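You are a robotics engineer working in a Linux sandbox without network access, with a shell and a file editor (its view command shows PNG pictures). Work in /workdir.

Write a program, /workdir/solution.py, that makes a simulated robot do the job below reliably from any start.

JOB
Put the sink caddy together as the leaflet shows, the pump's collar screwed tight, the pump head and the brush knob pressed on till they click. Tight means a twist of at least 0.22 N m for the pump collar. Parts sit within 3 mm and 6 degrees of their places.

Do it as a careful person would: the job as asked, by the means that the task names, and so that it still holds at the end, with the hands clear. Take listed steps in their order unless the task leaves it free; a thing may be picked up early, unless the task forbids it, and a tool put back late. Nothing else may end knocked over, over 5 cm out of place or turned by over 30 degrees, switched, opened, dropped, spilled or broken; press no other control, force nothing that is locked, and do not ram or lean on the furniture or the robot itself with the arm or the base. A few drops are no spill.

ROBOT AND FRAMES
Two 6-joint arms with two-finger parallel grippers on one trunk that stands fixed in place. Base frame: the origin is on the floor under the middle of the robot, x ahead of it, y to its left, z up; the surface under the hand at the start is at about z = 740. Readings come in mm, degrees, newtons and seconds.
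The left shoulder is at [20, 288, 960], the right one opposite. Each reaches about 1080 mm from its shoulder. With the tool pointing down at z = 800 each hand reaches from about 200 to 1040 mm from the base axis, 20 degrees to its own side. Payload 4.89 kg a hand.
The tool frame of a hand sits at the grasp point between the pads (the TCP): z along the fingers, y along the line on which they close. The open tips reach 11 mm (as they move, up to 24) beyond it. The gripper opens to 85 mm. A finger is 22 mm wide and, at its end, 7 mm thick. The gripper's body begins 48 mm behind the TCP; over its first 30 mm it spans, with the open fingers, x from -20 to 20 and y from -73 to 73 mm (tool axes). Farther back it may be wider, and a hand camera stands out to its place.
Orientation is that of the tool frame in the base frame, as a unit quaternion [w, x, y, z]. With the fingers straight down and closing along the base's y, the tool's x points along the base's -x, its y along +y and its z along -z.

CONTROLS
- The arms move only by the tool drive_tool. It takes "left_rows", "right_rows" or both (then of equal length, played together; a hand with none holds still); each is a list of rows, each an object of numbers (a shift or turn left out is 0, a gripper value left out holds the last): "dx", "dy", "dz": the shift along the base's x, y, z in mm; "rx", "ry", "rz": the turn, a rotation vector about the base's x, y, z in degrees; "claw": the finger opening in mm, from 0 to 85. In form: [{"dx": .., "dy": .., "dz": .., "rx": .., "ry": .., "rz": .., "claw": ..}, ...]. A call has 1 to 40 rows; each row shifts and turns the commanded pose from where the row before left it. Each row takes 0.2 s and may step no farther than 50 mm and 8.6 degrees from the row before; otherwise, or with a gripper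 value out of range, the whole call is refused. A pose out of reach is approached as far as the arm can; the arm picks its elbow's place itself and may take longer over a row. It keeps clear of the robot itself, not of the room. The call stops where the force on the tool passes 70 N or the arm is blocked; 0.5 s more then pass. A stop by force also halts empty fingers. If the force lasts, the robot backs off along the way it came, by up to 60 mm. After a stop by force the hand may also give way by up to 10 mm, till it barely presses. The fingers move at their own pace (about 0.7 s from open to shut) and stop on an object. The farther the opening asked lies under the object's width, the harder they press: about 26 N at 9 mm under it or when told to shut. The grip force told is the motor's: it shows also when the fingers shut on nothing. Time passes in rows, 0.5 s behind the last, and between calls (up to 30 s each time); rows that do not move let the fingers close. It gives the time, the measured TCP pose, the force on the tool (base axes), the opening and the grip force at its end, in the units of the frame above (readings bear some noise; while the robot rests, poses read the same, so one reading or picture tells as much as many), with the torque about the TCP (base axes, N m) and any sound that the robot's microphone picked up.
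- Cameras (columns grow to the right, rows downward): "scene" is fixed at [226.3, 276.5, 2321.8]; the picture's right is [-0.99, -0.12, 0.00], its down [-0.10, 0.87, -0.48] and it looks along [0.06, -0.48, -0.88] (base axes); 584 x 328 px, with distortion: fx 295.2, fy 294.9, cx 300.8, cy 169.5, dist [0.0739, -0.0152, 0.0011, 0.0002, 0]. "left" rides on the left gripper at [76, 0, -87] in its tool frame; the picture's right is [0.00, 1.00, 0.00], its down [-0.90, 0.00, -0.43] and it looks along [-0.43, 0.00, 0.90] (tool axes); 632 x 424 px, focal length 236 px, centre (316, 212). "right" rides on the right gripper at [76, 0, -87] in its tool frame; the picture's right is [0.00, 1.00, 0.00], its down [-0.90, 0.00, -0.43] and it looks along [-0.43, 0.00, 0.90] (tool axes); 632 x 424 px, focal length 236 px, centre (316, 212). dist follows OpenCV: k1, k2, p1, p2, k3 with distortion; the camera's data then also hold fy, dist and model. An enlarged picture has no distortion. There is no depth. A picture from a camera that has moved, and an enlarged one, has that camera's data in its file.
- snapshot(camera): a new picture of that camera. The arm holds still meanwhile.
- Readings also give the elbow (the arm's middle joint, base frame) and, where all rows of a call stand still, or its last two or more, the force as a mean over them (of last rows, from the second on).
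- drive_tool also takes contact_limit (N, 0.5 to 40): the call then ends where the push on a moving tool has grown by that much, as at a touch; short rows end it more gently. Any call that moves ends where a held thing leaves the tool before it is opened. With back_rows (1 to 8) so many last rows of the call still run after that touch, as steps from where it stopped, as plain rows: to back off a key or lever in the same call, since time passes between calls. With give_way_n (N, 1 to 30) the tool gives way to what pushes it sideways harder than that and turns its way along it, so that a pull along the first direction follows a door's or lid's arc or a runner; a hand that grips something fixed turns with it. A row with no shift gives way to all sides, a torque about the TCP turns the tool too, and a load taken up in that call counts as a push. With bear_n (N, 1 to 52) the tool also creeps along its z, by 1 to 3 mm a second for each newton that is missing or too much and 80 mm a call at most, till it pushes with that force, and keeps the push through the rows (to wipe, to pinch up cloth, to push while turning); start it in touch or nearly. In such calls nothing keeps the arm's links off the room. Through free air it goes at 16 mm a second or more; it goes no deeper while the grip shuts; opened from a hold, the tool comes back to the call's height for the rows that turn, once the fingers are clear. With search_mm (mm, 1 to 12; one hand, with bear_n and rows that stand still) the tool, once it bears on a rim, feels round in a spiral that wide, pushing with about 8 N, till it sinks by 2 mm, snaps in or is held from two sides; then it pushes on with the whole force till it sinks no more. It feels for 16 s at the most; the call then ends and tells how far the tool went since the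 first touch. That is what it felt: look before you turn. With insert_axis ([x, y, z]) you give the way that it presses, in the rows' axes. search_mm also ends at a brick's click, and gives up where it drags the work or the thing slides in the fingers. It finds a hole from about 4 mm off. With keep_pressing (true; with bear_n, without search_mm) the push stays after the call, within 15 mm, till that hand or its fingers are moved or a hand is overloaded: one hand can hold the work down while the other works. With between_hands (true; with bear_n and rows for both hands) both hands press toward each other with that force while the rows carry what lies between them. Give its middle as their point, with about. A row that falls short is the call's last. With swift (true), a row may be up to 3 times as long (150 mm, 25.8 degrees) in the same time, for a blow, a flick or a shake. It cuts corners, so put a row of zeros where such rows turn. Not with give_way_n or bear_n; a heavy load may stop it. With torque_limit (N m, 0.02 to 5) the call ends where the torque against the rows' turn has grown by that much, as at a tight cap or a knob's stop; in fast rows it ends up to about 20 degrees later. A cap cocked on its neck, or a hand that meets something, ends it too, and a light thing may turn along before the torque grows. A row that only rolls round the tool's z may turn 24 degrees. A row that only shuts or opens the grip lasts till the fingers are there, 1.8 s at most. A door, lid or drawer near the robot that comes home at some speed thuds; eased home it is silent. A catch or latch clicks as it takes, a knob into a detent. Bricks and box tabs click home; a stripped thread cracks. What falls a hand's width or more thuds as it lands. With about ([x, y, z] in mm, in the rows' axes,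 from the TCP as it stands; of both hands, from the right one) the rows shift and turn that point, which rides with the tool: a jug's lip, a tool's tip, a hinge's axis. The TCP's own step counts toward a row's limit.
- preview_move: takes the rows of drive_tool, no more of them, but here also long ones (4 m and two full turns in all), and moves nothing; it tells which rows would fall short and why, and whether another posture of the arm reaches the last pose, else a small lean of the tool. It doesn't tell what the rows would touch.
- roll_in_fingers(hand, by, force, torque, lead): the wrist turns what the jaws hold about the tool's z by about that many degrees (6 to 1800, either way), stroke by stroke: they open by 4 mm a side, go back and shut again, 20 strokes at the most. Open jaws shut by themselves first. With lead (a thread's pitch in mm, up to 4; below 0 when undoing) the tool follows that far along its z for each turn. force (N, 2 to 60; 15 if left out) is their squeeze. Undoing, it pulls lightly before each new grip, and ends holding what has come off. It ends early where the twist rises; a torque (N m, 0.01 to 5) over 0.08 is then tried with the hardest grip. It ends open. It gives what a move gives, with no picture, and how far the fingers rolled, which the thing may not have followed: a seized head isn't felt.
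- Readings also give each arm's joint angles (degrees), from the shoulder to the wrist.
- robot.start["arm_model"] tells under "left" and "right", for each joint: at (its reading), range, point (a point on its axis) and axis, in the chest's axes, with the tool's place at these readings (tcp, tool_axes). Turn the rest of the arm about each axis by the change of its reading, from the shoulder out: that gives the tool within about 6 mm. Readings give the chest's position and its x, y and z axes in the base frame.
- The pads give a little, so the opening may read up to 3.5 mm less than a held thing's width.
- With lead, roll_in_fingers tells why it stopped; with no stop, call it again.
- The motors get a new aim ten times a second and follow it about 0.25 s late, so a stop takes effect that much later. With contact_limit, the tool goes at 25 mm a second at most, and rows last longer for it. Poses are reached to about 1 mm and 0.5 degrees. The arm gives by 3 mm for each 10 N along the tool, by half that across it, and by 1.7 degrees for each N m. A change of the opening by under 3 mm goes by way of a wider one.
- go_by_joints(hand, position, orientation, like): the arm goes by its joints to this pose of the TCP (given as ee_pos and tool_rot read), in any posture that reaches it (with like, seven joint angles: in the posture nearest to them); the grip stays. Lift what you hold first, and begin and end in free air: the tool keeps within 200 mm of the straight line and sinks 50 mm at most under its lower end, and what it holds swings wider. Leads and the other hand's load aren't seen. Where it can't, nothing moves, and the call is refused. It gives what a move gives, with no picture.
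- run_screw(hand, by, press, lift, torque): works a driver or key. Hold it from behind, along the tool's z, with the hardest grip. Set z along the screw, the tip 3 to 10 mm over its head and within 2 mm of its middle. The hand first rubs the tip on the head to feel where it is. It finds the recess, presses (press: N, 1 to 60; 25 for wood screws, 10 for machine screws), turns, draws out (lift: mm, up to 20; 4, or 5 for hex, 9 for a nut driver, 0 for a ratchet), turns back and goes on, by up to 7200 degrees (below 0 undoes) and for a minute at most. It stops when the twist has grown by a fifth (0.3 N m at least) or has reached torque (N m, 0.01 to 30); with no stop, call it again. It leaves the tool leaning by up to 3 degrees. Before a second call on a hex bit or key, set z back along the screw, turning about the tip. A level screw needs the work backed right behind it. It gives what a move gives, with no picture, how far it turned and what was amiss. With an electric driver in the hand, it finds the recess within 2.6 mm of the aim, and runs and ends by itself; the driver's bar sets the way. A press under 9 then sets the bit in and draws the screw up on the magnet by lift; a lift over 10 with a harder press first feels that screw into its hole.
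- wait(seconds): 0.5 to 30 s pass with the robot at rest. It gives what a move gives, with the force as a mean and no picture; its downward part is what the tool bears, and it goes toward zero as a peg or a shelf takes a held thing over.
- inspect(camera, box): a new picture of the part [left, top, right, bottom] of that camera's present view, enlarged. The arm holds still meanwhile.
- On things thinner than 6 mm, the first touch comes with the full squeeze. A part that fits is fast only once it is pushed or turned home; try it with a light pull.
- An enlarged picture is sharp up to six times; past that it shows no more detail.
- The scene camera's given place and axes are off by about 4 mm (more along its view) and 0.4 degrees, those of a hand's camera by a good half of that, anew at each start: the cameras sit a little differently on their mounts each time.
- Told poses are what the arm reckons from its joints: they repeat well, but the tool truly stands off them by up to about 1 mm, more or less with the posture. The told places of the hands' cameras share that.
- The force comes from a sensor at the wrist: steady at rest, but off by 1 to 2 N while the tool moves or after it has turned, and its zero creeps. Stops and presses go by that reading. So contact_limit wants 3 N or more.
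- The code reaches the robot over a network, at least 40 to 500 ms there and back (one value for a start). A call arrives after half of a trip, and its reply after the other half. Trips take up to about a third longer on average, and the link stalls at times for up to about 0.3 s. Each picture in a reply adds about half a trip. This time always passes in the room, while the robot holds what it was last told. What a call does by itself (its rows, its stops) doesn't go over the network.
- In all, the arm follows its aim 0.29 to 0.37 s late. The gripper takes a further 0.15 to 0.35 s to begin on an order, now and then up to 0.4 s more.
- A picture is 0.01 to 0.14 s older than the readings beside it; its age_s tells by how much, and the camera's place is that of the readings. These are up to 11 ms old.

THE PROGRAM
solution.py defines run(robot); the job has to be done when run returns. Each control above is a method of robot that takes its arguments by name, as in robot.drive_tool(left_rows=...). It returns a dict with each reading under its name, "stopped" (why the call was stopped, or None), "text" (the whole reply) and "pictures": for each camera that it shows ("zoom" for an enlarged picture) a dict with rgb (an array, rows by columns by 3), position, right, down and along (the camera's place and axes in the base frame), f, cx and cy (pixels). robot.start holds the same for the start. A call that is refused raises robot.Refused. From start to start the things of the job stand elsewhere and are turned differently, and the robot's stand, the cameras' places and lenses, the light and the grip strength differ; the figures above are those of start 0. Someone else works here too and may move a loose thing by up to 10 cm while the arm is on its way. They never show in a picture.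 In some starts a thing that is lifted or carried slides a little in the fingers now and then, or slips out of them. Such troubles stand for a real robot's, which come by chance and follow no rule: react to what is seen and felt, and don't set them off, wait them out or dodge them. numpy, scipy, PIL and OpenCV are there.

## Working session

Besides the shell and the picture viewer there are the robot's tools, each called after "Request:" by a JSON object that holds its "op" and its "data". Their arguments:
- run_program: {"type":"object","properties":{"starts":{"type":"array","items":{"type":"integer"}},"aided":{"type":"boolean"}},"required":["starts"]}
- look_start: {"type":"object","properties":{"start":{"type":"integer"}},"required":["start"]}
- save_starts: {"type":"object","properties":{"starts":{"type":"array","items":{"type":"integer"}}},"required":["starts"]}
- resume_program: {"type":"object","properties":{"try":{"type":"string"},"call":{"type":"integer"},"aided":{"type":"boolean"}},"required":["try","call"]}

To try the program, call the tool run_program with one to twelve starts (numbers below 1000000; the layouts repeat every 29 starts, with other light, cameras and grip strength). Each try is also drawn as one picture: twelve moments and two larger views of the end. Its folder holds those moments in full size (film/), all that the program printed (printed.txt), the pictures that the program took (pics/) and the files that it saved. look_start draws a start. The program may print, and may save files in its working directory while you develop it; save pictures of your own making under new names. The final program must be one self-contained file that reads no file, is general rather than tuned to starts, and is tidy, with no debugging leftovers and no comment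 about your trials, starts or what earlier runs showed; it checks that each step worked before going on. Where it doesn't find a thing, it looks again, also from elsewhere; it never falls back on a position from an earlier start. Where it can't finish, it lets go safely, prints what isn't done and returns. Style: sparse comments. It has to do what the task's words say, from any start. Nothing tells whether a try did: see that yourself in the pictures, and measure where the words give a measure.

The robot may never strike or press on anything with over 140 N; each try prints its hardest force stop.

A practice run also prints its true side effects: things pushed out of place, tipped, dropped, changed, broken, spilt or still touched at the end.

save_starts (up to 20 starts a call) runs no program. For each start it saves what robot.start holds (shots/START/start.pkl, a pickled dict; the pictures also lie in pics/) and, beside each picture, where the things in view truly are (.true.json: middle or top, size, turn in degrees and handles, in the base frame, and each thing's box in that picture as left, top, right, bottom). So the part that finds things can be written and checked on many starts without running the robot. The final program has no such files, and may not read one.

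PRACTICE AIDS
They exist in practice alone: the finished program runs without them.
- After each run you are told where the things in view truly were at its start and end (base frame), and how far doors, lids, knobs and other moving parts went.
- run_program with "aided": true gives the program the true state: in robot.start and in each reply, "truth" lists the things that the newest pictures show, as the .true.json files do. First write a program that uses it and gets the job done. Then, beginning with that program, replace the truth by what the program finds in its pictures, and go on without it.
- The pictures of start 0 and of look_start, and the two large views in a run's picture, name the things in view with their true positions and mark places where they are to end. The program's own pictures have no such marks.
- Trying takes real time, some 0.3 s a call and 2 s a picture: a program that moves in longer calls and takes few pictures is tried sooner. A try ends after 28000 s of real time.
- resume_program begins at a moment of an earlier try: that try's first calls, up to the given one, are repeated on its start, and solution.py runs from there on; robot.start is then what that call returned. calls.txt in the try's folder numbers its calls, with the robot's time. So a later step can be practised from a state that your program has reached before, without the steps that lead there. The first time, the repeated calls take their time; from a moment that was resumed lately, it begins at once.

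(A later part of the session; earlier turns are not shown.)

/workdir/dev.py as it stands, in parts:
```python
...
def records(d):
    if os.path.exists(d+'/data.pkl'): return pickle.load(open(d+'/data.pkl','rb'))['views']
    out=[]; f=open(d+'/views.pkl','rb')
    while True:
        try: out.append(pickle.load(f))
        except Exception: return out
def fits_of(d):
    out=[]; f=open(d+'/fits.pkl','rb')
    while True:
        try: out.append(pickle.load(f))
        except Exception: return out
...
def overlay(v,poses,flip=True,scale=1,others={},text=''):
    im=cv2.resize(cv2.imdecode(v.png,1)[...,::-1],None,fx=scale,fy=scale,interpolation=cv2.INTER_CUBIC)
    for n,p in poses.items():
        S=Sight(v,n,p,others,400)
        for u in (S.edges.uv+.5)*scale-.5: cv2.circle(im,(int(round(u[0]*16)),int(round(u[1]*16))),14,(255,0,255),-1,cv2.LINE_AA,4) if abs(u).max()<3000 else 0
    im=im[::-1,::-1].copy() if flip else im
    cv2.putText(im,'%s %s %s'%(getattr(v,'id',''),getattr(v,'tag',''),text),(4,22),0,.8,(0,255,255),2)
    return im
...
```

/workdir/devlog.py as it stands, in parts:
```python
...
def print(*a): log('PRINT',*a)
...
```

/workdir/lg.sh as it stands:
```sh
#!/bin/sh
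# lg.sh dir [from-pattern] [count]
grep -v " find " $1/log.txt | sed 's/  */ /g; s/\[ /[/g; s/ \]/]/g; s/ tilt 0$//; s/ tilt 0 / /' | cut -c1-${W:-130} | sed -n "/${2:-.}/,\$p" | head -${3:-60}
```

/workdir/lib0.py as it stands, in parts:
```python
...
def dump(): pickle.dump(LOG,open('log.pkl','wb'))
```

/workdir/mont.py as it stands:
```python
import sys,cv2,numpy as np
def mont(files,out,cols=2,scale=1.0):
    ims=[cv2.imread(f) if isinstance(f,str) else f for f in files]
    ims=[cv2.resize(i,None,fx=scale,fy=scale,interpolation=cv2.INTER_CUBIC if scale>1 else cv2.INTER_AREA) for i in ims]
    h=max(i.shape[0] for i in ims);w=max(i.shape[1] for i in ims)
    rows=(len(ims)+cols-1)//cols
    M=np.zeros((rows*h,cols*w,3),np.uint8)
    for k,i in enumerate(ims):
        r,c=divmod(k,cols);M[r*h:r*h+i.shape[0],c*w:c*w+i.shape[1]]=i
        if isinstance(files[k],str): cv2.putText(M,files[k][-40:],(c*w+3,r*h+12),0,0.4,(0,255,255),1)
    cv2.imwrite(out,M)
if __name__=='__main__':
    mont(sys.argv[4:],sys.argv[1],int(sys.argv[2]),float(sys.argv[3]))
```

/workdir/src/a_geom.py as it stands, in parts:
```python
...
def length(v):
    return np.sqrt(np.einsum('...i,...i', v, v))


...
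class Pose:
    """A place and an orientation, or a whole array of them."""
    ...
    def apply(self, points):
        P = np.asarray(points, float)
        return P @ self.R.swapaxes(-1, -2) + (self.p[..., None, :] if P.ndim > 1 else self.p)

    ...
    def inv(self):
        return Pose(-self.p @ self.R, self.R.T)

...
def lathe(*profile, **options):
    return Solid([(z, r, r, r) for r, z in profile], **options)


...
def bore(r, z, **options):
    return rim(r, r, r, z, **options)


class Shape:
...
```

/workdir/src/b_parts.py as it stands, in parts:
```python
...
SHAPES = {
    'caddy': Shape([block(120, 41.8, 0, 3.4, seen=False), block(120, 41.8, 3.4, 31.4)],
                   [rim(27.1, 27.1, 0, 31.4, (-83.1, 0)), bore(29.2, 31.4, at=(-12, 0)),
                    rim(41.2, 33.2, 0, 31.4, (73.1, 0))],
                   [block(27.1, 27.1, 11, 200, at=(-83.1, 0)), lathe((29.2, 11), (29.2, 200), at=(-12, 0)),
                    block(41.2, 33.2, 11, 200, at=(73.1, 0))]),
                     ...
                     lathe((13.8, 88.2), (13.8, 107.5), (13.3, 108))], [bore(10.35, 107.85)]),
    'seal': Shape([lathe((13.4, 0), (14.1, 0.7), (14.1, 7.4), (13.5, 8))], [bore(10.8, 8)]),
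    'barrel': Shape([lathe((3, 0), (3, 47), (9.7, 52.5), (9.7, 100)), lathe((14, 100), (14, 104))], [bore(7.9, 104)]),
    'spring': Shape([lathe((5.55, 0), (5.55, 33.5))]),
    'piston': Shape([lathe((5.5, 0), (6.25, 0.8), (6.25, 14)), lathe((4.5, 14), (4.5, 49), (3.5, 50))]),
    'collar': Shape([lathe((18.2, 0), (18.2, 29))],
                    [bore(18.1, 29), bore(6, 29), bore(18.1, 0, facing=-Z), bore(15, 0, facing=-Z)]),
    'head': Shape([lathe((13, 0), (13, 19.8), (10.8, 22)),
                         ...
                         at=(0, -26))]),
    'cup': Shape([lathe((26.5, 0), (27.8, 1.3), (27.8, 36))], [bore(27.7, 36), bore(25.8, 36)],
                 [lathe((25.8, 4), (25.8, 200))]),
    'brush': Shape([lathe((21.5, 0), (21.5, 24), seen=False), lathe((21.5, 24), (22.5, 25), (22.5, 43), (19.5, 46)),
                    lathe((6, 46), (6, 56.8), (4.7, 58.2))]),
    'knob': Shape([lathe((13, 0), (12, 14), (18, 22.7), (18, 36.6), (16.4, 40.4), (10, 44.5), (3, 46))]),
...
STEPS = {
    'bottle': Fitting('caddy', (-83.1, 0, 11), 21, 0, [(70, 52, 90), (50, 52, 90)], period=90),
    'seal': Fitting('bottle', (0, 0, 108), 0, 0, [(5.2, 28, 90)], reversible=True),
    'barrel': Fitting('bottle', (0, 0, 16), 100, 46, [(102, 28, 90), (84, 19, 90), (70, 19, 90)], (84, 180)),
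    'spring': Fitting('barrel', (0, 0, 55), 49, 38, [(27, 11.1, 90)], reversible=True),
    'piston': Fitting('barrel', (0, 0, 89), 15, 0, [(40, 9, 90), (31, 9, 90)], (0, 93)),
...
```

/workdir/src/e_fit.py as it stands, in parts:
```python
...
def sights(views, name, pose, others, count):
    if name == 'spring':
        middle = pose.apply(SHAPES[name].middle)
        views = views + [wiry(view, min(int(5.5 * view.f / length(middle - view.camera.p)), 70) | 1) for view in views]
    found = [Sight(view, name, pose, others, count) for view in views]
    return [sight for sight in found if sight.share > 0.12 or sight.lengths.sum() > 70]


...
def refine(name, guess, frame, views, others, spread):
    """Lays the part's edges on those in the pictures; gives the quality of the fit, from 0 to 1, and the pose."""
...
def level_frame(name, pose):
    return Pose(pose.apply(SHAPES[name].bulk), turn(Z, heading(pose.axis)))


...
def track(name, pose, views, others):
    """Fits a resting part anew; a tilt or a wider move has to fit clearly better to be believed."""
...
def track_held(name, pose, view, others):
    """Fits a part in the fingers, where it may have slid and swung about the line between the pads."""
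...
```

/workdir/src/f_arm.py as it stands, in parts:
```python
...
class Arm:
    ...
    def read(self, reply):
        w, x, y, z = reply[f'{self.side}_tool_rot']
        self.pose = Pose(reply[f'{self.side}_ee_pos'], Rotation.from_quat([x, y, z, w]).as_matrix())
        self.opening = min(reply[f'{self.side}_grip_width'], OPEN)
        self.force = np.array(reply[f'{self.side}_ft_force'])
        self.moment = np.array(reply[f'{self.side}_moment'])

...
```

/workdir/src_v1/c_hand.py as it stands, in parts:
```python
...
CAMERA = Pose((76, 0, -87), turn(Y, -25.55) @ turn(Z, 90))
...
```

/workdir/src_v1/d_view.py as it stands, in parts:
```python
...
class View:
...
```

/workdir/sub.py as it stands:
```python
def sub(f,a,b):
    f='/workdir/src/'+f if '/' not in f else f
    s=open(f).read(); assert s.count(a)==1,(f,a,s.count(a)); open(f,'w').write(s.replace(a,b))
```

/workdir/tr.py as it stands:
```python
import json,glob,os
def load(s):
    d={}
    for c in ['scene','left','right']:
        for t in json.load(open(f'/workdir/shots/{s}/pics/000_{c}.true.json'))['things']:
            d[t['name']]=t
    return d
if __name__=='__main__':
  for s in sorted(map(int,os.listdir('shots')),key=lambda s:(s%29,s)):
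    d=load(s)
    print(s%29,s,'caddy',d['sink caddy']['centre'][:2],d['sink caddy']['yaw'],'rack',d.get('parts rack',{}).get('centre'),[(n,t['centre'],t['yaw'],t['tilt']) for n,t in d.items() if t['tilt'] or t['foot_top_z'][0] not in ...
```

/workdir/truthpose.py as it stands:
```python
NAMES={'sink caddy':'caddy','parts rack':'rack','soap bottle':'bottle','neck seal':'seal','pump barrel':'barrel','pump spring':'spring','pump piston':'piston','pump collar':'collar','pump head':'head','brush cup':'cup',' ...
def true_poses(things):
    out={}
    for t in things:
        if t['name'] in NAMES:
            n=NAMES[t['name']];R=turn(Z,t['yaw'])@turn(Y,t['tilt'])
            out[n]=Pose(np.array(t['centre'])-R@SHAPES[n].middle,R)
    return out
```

View /workdir/o.png

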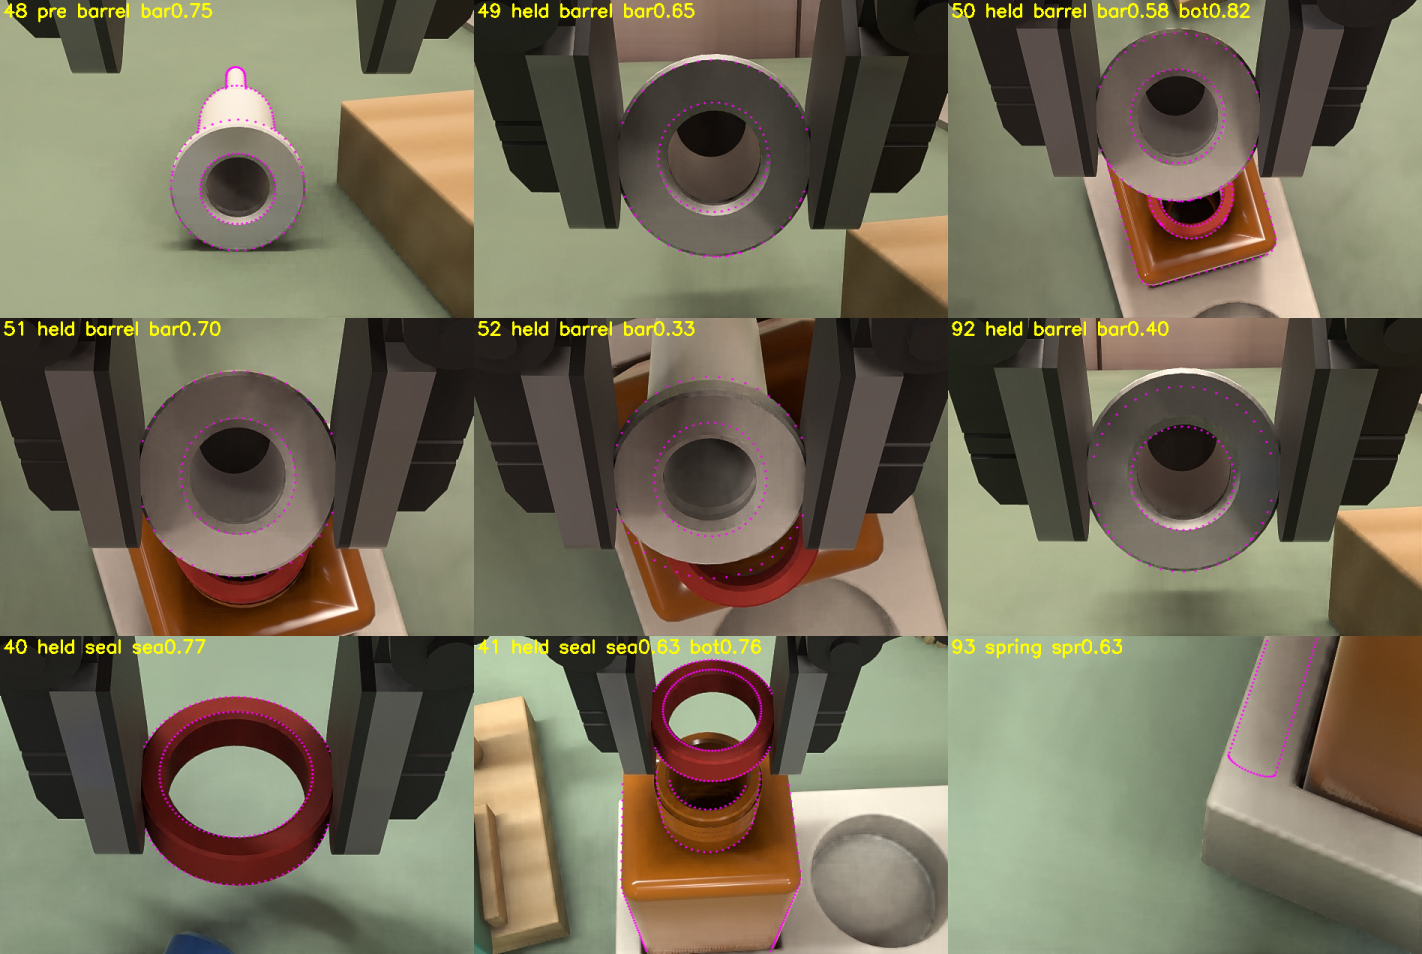

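```bash
cd /workdir && export W=112; sq() { awk '/feel/{n++; if(n>2) next} !/feel|held/{n=0} {print}'; }; ./lg.sh runs/028_start162 "== grid" 200 | sq | sed -n '3p;8,36p'; echo 151; ./lg.sh runs/028_start151 "== collar" 200 | sq | head -24; grep "find collar" runs/028_start151/log.txt; for d in runs/028*; do awk -v d=${d##*start} '/==/{n=$3} /feel 4/{c[n]++} END{s=d; for(k in c) if(c[k]>1) s=s" "k":"c[k]; print s}' $d/log.txt; done
```

```text
708/1434 track grid v135,136 q0.72 [698.6 -232.3 0.3] t0 y17 err [-0.4 -0.3 0.3] dyaw -0
719/1460 seen caddy v139 q0.79 [0.7 0. -0.]
721/1466 feel 4 True left [0.1 0.5 1.4] F [0.4 0. 0.9] foot 11.4
729/1480 track grid v140,141 q0.72 [738.5 19.8 11.9] t0 y-179 err [0.5 -0.2 0.9] dyaw -0
729/1480 check grid OK [0. -0. 0.3]
729/1480 == fin
736/1507 track grid v142,143 q0.72 [738.5 20.3 11.2] t0 y-179 err [0.5 0.3 0.2] dyaw -0
740/1515 track fin v144,145 q0.74 [751. 185.5 22.2] t0 y-106 err [-0. 0.5 0.5] dyaw 0
740/1515 pick fin left w6 open28 cost 0.0
743/1520 seen fin v146 q0.76 [-0.2 -0.1 0.]
749/1532 held fin v147 q0.78 d [-0.1 0. -0.] r [0. -0. 0.] err [0.2 0.3 -0.3] dyaw 0
751/1536 held fin v148 q0.81 d [1. 0.4 -5.] r [-0. -2.1 -0.9] err [0.8 1.9 5.] dyaw 1
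751/1536 seen grid v148 q0.68 [0.1 -0.2 -0.]
753/1544 feel 4 True left [-0.3 0. 7.2] F [0.1 -0.5 0.8] foot 19.9
755/1545 held fin v149 q0.78 d [0. 0. -0.] r [-0. -0. 0.] err [0.1 2.5 4.7] tilt 2 dyaw 1
757/1549 feel 4 True left [0.1 -0. 7.4] F [0.4 0.3 0.5] foot 20.1
771/1569 held fin v150 q0.80 d [-0. 0. -0.] r [-0. -0. 0.] err [0.3 2.4 5.4] tilt 2 dyaw 1
790/1597 held fin v151 q0.83 d [0. -0.1 -0.] r [0. 0. 0.] err [0.6 1.8 5.4] tilt 2 dyaw 1
809/1625 held fin v152 q0.92 d [-2.8 0.2 2.4] r [-0.2 -4.4 -0.] err [0.7 2.7 2.5] tilt 2 dyaw 1
817/1637 PRINT fin: the fin does not go in
820/1643 held fin v153 q0.81 d [0.7 -0.1 5.2] r [0.2 8.8 -0.] err [2.6 0.1 -2.7] tilt 7 dyaw 1
823/1654 feel 4 True left [0.3 -0.1 -0.2] F [0.3 0.1 1.2] foot 20.5
863/1724 survey 21 [0.9, 0.95]
863/1724 == fin
869/1743 track grid v175,176 q0.69 [739.3 19.6 11.] t0 y-179 err [0.3 0.6 0.] dyaw -0
873/1753 track fin v177,178 q0.72 [748.8 185.2 22.5] t0 y73 err [-0.2 0.2 0.8] dyaw 0
873/1753 pick fin left w6 open28 cost 0.0
876/1758 seen fin v179 q0.75 [0.2 0.1 0.]
882/1771 held fin v180 q0.78 d [-0. 0.3 0.] r [0. -0. 0.] err [0.4 0.3 0.6] dyaw 0
884/1775 held fin v181 q0.84 d [1.3 -0.3 -0.7] r [0.3 0.6 -0.] err [0.2 1.5 0.8] dyaw 0
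151
235/533 == collar
242/563 track barrel v90,91 q0.77 [859.7 28.4 26.6] t0 y-30 err [-0.3 -0.6 -0.4]
246/570 track collar v92,93 q0.73 [791.8 193. -0.4] t0 y0 err [-0.2 -0. 0.1]
246/570 pick collar left tilt 15 w36 open58 cost 0.3
249/576 seen collar v94 q0.65 [0.2 0. -0.]
253/586 PRINT collar: the fingers missed the collar
287/650 survey 18 [0.95, 0.91]
287/650 track collar v98,107,100 q0.15 [858.8 33.6 109.5] t0 y-136 err [21.8 -124.4 110.]
287/650 == collar
291/691 track grid v113,114 q0.66 [837.9 -157.3 -0.7] t0 y151 err [-0.1 -0.3 -0.7] dyaw 0
291/691 pick grid right w52 open74 cost 1.0
294/697 seen grid v115 q0.75 [0.1 -0.7 0.1]
300/711 held grid v116 q0.78 d [-0.3 -0.1 -0.4] r [0. 0. -0.1] err [0.5 -1.1 -0.1] dyaw 0
302/717 held grid v117 q0.76 d [0. 0. -0.1] r [-0. -0. -0.] err [0.8 -0.5 0.4] dyaw -0
304/720 feel 4 False left [0.2 -0. 1.7] F [0. 0.1 2.3] foot 0.2
308/728 == collar
312/736 track barrel v118,119 q0.85 [860.7 28.3 27.3] t0 y-30 err [0.7 -0.7 0.3]
316/745 track collar v120,121 q0.00 [824.6 -162.6 12.4] t89 y77 err [-22.9 -310.6 -1.4]
318/748 track collar v121,122 q0.00 [825.1 -164. 10.5] t83 y127 err [-22.4 -312.1 -1.7]
318/748 PRINT collar: the collar is not where it was
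351/808 survey 19 [0.95, 0.91]
351/808 track collar v137,128,139 q0.13 [857.2 33.5 112.1] t0 y-136 err [20.2 -124.5 112.6]
351/808 == collar
355/850 track barrel v142,143 q0.72 [859.8 28.3 27.] t0 y-30 err [-0.2 -0.7 0.]
35/60  find collar [791.5 192.8  -0.1] t0 y0 err [-0.5 -0.2  0.4] tilt 0
287/650  find collar [ 824.8 -162.5   13.9] t86 y121 err [ -23.1 -310.9    0.8] tilt 0
351/808  find collar [836.9 157.4  -0.6] t0 y0 err [-0.1 -0.6 -0.1] tilt 0
151 collar:3
154 barrel:2
156 seal:37
157
158 barrel:72
160 barrel:2
161
162 fin:20
166 seal:2
168 barrel:3
```

```bash
cd /workdir && export OMP_NUM_THREADS=1; cat > cases.py <<'E'
# collects recorded fits with truth into cases/<name>.pkl
from dev import *
from collections import defaultdict
os.makedirs('cases',exist_ok=True); C=defaultdict(list)
for d in sorted(sum((glob.glob('runs/%s*'%a) for a in sys.argv[1:]),[])):
    R=records(d); tint={}
    for side in('left','right'):
        t=[View(dict(rgb=cv2.imdecode(r['png'],1),f=1,cx=1,cy=1),Pose(),CAMERA,85).table_tint for r in [r for r in R if r['side']==side and r['tag']=='survey'][1:6]]
        tint[side]=np.median([x for x in t if x is not None],0)
    for kind,n,ids,q,p in fits_of(d):
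        r=R[ids[-1]]
        if r['tag']=='survey' or n not in r['fresh'] or (kind=='held')!=(n in r['held']) or (kind!='held' and n not in r['poses']): continue
        C[n].append(dict(d=d[5:8]+'_'+d.split('start')[1],kind=kind,ids=ids,q=q,p=p,tint=tint[r['side']],recs=[{k:v for k,v in R[i].items() if k!='truth'} for i in ids],truth=r['truth'][n]))
for n,c in C.items(): pickle.dump(c,open('cases/%s.pkl'%n,'wb')); print(n,len(c),end='; ')
E
cat >> dev.py <<'E'
def load_cases(n,kinds=('track','held','seen'),per=4):
    out=[]; count={}
    for c in pickle.load(open('/workdir/cases/%s.pkl'%n,'rb')):
        k=c['d'],c['kind']; count[k]=count.get(k,0)+1
        if c['kind'] not in kinds or count[k]>per: continue
        c['views']=[]
        for i,r in zip(c['ids'],c['recs']):
            tool=Pose(*r['tool']); v=View(dict(rgb=cv2.imdecode(r['png'],1),f=r['f'],cx=r['cx'],cy=r['cy']),tool,tool.inv()@Pose(*r['camera']),r['opening'],c['tint'])
            v.png,v.id,v.tag=r['png'],i,c['d']; c['views'].append(v)
            if c['kind']=='seen': v.held={k:Pose(*p) for k,p in r['held'].items()}
        c['others']={k:Pose(*p) for k,p in r['poses'].items()}; c['guess']=Pose(*r['held'][n]) if c['kind']=='held' else c['others'][n]
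        c['real']=length(c['guess'].apply(SHAPES[n].middle)-c['truth']['centre'])<30; c['p']=Pose(*c['p']); c['name']=n
        out.append(c)
    return out
def replay(c):
    n,g,V,o=c['name'],c['guess'],c['views'],c['others']
    return track(n,g,V,o) if c['kind']=='track' else track_held(n,g,V[0],o) if c['kind']=='held' else refine(n,g,level_frame(n,g),V,o,(3,3,.2,0,0,0))
E
python cases.py 027 028; du -sh cases; python t17.py 028_151:collar:2 028_151:spring:0 028_156:spring:0
```

```text
caddy 69; bottle 139; seal 93; barrel 198; spring 59; piston 136; collar 78; head 174; cup 54; brush 54; knob 51; grid 64; fin 54; 549M	cases
028_151:collar:2 4 0.5231503726475529
028_151:spring:0 3 0.8652748203787272
028_156:spring:0 4 0.8392552660903182
```

View /workdir/o.png

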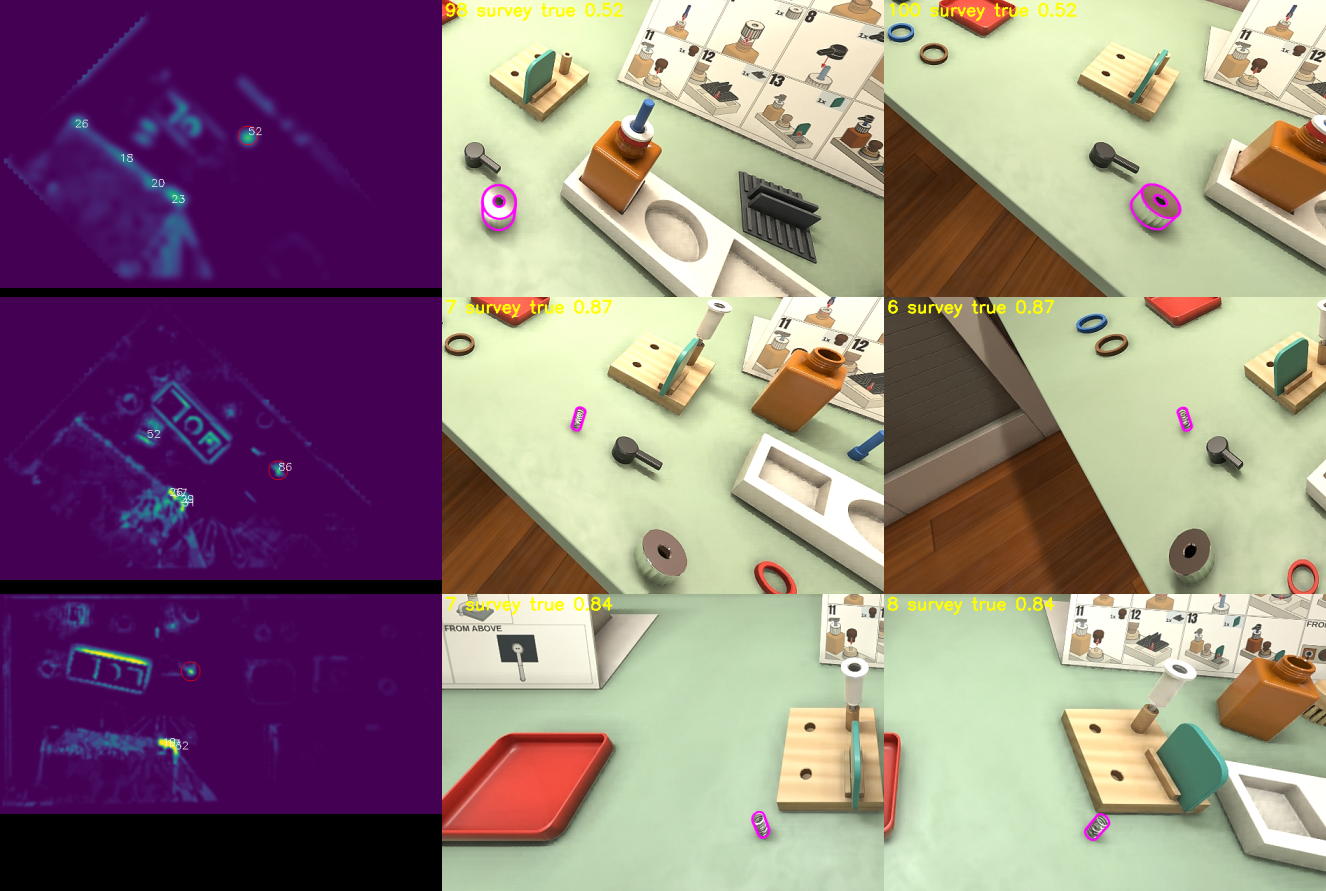

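```bash
cd /workdir && export OMP_NUM_THREADS=1; cat > t21.py <<'E'
# replay: quality and error per part and kind; 'null' = quality at a place shifted by 14 mm
from dev import *
if os.environ.get('X'): exec(open(os.environ['X']).read())
for n in (sys.argv[2:] or ['caddy',*STEPS][int(sys.argv[1])::2]):
    C=load_cases(n,per=3); out='%-7s'%n
    for kind in ('track','held','seen'):
        Q,E,N,bad=[],[],[],[]
        for c in C:
            if c['kind']!=kind or not sights(c['views'],n,c['guess'],c['others'],80): continue
            q,p=replay(c); e=p.apply(SHAPES[n].middle)-c['truth']['centre']
            if not c['real']: bad.append('F%.2f'%q); continue
            Q.append(q); E.append(e)
            if length(e)>3.2: bad.append('%s:%d'%(c['d'][4:],c['ids'][-1]))
            if kind=='track':
                g=p+np.array([10,10,0]); N.append(refine(n,g,level_frame(n,g),c['views'],c['others'],(2,2,1,0,0,0))[0])
        if Q: E=np.array(E); out+='| %s q%.2f/%.2f%s xy%.1f z%+.1f %s'%(kind[0],np.min(Q),np.median(Q),' null%.2f'%np.max(N) if N else '',np.median(length(E[:,:2])),np.median(E[:,2]),' '.join(bad[:5]))
    print(out,flush=True)
E
cat > par.sh <<'E'
#!/bin/sh
export OMP_NUM_THREADS=1; (python $1 0 > a0.txt 2>&1 &  python $1 1 > a1.txt 2>&1; wait); cat a0.txt a1.txt
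E
chmod +x par.sh; time ./par.sh t21.py
```

```text
caddy  | t q0.53/0.90 null0.59 xy0.6 z-0.4 | s q0.68/0.86 xy0.5 z-0.4 
seal   | t q0.56/0.69 null0.12 xy0.6 z+0.3 | h q0.61/0.72 xy0.6 z+0.6 | s q0.60/0.74 xy0.6 z+0.3 
spring | t q0.43/0.70 null0.16 xy0.6 z-0.2 F0.00 F0.00 F0.63| h q0.39/0.53 xy0.6 z-0.2 118:56 118:57| s q0.39/0.65 xy0.6 z-0.2 
collar | t q0.49/0.68 null0.22 xy0.5 z+0.5 F0.30 F0.36 F0.00 F0.00| h q0.27/0.63 xy0.6 z+0.1 | s q0.53/0.67 xy0.4 z+0.4 F0.27 F0.00
cup    | t q0.59/0.71 null0.18 xy0.5 z+0.2 | h q0.57/0.64 xy0.7 z+0.5 | s q0.55/0.65 xy0.5 z+0.2 
knob   | t q0.68/0.77 null0.19 xy0.5 z+0.2 | h q0.73/0.78 xy0.6 z+0.0 | s q0.82/0.84 xy0.4 z-0.0 
fin    | t q0.68/0.76 null0.21 xy0.6 z+0.3 | h q0.64/0.80 xy0.8 z-0.3 162:148 162:149| s q0.75/0.81 xy0.7 z+0.1 
bottle | t q0.56/0.74 null0.24 xy0.4 z-0.1 | h q0.68/0.74 xy0.6 z+0.0 | s q0.62/0.75 xy0.5 z-0.1 
barrel | t q0.59/0.71 null0.44 xy0.6 z+0.2 F0.31 F0.36 F0.29| h q0.19/0.67 xy0.6 z+0.1 158:49 158:50 158:51| s q0.43/0.70 xy0.6 z+0.2 
piston | t q0.71/0.85 null0.17 xy0.5 z+0.0 | h q0.71/0.87 xy0.5 z+0.2 | s q0.00/0.82 xy0.7 z+0.1 
head   | t q0.66/0.76 null0.22 xy0.7 z+0.4 | h q0.54/0.77 xy0.7 z-0.1 | s q0.63/0.76 xy0.5 z+0.1 F0.00
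brush  | t q0.59/0.68 null0.21 xy0.5 z+0.5 | h q0.53/0.71 xy0.5 z+0.8 | s q0.55/0.65 xy0.5 z+0.5 
grid   | t q0.55/0.72 null0.39 xy0.5 z+0.2 | h q0.50/0.66 xy0.7 z+0.2 | s q0.44/0.73 xy0.6 z+0.0 121:116
real	1m16.989s
user	2m11.772s
sys	0m1.972s
```

```bash
cd /workdir && export OMP_NUM_THREADS=1; cat > t22.py <<'E'
from dev import *
M={'barrel':(lambda R,c,cz,b,rb,zb,r,z1,z0,t,h:Shape([lathe((t,0),(t,z0),(r,z1),(r,100)),lathe((R,100),(R,h-cz),(R-c,h))],[bore(b,h),bore(rb,zb)],[lathe((6.9,50),(6.9,200))]),[14,.5,.5,7.9,6.6,55,9.7,52.5,47,3,104],[.15,.3,.3,.2,.3,3,.15,.7,.7,.15,0]),
 'seal':(lambda R,c0,c1,z0,z1,b:Shape([lathe((R-c0,0),(R,z0),(R,8-z1),(R-c1,8))],[bore(b,8)]),[14.1,.7,.6,.7,.6,10.8],[.1,.25,.25,.25,.25,.2]),
 'collar':(lambda R,h,rt,zt,b,b2:Shape([lathe((R,0),(R,zt),(rt,zt+.1),(rt,h))],[bore(b2,h),bore(b,h),bore(18.1,0,facing=-Z),bore(15,0,facing=-Z)]),[18.2,29,17.8,26,6,17.6],[.15,.4,.25,.7,.3,.3]),
 'cup':(lambda R,c,b,b2,h:Shape([lathe((R-c,0),(R,c),(R,h))],[bore(b,h),bore(b2,h)],[lathe((25.8,4),(25.8,200))]),[27.8,1.3,27.7,25.8,36],[.15,.4,.25,.25,.2]),
 'brush':(lambda R,z0,z1,rt,h,rp,zp,c:Shape([lathe((21.5,0),(21.5,24),seen=False),lathe((R-1,z0),(R,z0+1),(R,z1),(rt,h)),lathe((rp,h),(rp,zp-c),(rp-c,zp))]),[22.5,24,43,19.5,46,6,58.2,1.35],[.2,.5,.5,.5,.3,.15,.2,.3]),
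}
for n in sys.argv[2:] or list(M)[int(sys.argv[1])::2]:
    make,x,st=M[n]; x=np.array(x,float); st=np.array(st,float)
    C=[c for c in load_cases(n,('track','held'),2) if c['real']]; C=[c for k,c in enumerate(C) if k%2==0 or (n=='barrel' and c['kind']=='held' and c['d'][4:] in('158','168'))]
    C=[c for c in C if c['d']!='027_130' or n!='collar']
    for c in C:
        if length(c['p'].apply(SHAPES[n].middle)-c['truth']['centre'])>3: c['p']=c['guess']
    C=[c for c in C if length(c['p'].apply(SHAPES[n].middle)-c['truth']['centre'])<3]
    def f(x):
        SHAPES[n]=make(*x); R=[refine(n,c['p'],level_frame(n,c['p']),c['views'],c['others'],(1.5,1.5,1.5,1,1,0)) for c in C]
        E=np.array([p.apply(SHAPES[n].middle*[0,0,0]+{'barrel':52,'seal':4,'collar':14,'cup':18,'brush':29}[n]*Z)-c['truth']['centre'] for (q,p),c in zip(R,C)]); H=np.array([c['kind']=='held' for c in C])
        f.info=E[H,2].mean(),E[~H,2].mean(),min(q for q,p in R)
        return np.mean([q for q,p in R])-0.03*(f.info[0]**2+f.info[1]**2)
    b=f(x); print(n,len(C),b,np.array(f.info))
    for it in range(4):
        for k in np.flatnonzero(st):
            for s in (1,-1):
                y=x.copy(); y[k]+=s*st[k]
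                if y[k]<.05: continue
                v=f(y)
                if v>b+.001: b,x=v,y; break
        st*=.8
    f(x); print(b,x,np.array(f.info),flush=True)
E
time ./par.sh t22.py
```

```text
barrel 31 0.6650430168201706 [0.48 0.32 0.32]
0.6916780201376835 [ 14.15   0.5    0.5    7.9    6.6   55.     9.85  52.5   47.     3.12 104.  ] [0.36 0.21 0.41]
collar 23 0.5659225087708052 [0.21 0.58 0.48]
0.7019445360020788 [18.33 29.06 18.   26.34  6.   18.09] [-0.33  0.05  0.6 ]
brush 18 0.6637017570589706 [0.92 0.53 0.59]
0.7074934312465543 [22.5  23.5  43.32 19.5  46.49  6.   58.43  1.35] [0.53 0.3  0.62]
seal 32 0.714170175853272 [0.69 0.29 0.67]
0.7781766940988638 [14.2   0.7   0.85  0.25  0.72 11.  ] [0.51 0.19 0.67]
cup 18 0.6663946220270115 [0.87 0.32 0.6 ]
0.6855955132187346 [27.8  0.9 27.7 25.8 36.2] [0.58 0.14 0.59]
real	1m59.906s
user	2m59.499s
sys	0m3.150s
```

```bash
cd /workdir && export OMP_NUM_THREADS=1; python - <<'E'
from sub import sub
sub('b_parts.py',"Shape([lathe((13.4, 0), (14.1, 0.7), (14.1, 7.4), (13.5, 8))], [bore(10.8, 8)])","Shape([lathe((13.55, 0), (14.25, 0.25), (14.25, 7.3), (13.4, 8))], [bore(11.03, 8)])")
sub('b_parts.py',"Shape([lathe((3, 0), (3, 47), (9.7, 52.5), (9.7, 100)), lathe((14, 100), (14, 104))], [bore(7.9, 104)]),","""Shape([lathe((3.1, 0), (3.1, 47), (9.85, 52.5), (9.85, 100)),
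                     lathe((14.15, 100), (14.15, 103.5), (13.65, 104))],
                    [bore(7.9, 104), bore(6.6, 55)], [lathe((6.9, 50), (6.9, 200))]),""")
sub('b_parts.py',"""lathe((18.2, 0), (18.2, 29))],
                    [bore(18.1, 29),""","""lathe((18.3, 0), (18.3, 26.3), (18, 26.4), (18, 29))],
                    [bore(18.05, 29),""")
sub('b_parts.py',"lathe((26.5, 0), (27.8, 1.3), (27.8, 36))], [bore(27.7, 36), bore(25.8, 36)]","lathe((26.9, 0), (27.85, 0.9), (27.85, 36.2))], [bore(27.75, 36.2), bore(25.8, 36.2)]")
sub('b_parts.py',"""Shape([lathe((21.5, 0), (21.5, 24), seen=False), lathe((21.5, 24), (22.5, 25), (22.5, 43), (19.5, 46)),
                    lathe((6, 46), (6, 56.8), (4.7, 58.2))]),""","""Shape([lathe((21.5, 0), (21.5, 23.5), seen=False),
                    lathe((21.5, 23.5), (22.55, 24.5), (22.55, 43.3), (19.5, 46.5)),
                    lathe((6, 46.5), (6, 57), (4.7, 58.4))]),""")
E
cat > t23.py <<'E'
from dev import *
ims=[]
for a in sys.argv[1:]:
    n,d,i=a.split(':')
    c=[c for c in load_cases(n,per=99) if c['d'][4:]==d and c['ids'][-1]==int(i)][0]; v=c['views'][-1]
    q,p=refine(n,c['guess'],v.tool,[v],c['others'],(1,.8,.7,.4,.4,.4)); q2,p2=replay(c)
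    ims+=[overlay(v,{n:p},others=c['others'],text='firm %.2f'%q),overlay(v,{n:p2},others=c['others'],text='%.2f'%q2)]; print(a,p.apply(SHAPES[n].middle)-c['truth']['centre'],p2.apply(SHAPES[n].middle)-c['truth']['centre'],c['truth']['tilt'])
mont(ims,'o.png',int(os.environ.get('W',2)),float(os.environ.get('S',1)))
E
W=4 S=.62 python t23.py barrel:158:49 barrel:168:52 fin:162:148 spring:118:56
```

```text
barrel:158:49 [-0.47  0.11  0.42] [-0.84  0.46  0.11] 84
barrel:168:52 [-0.98  0.75  0.13] [-1.02 -0.02 -0.28] 84
fin:162:148 [ 0.33 -0.59  0.02] [0.82 1.88 5.03] 0
spring:118:56 [-0.23 -0.27  0.64] [ 1.96 -1.52 -3.48] 0
```

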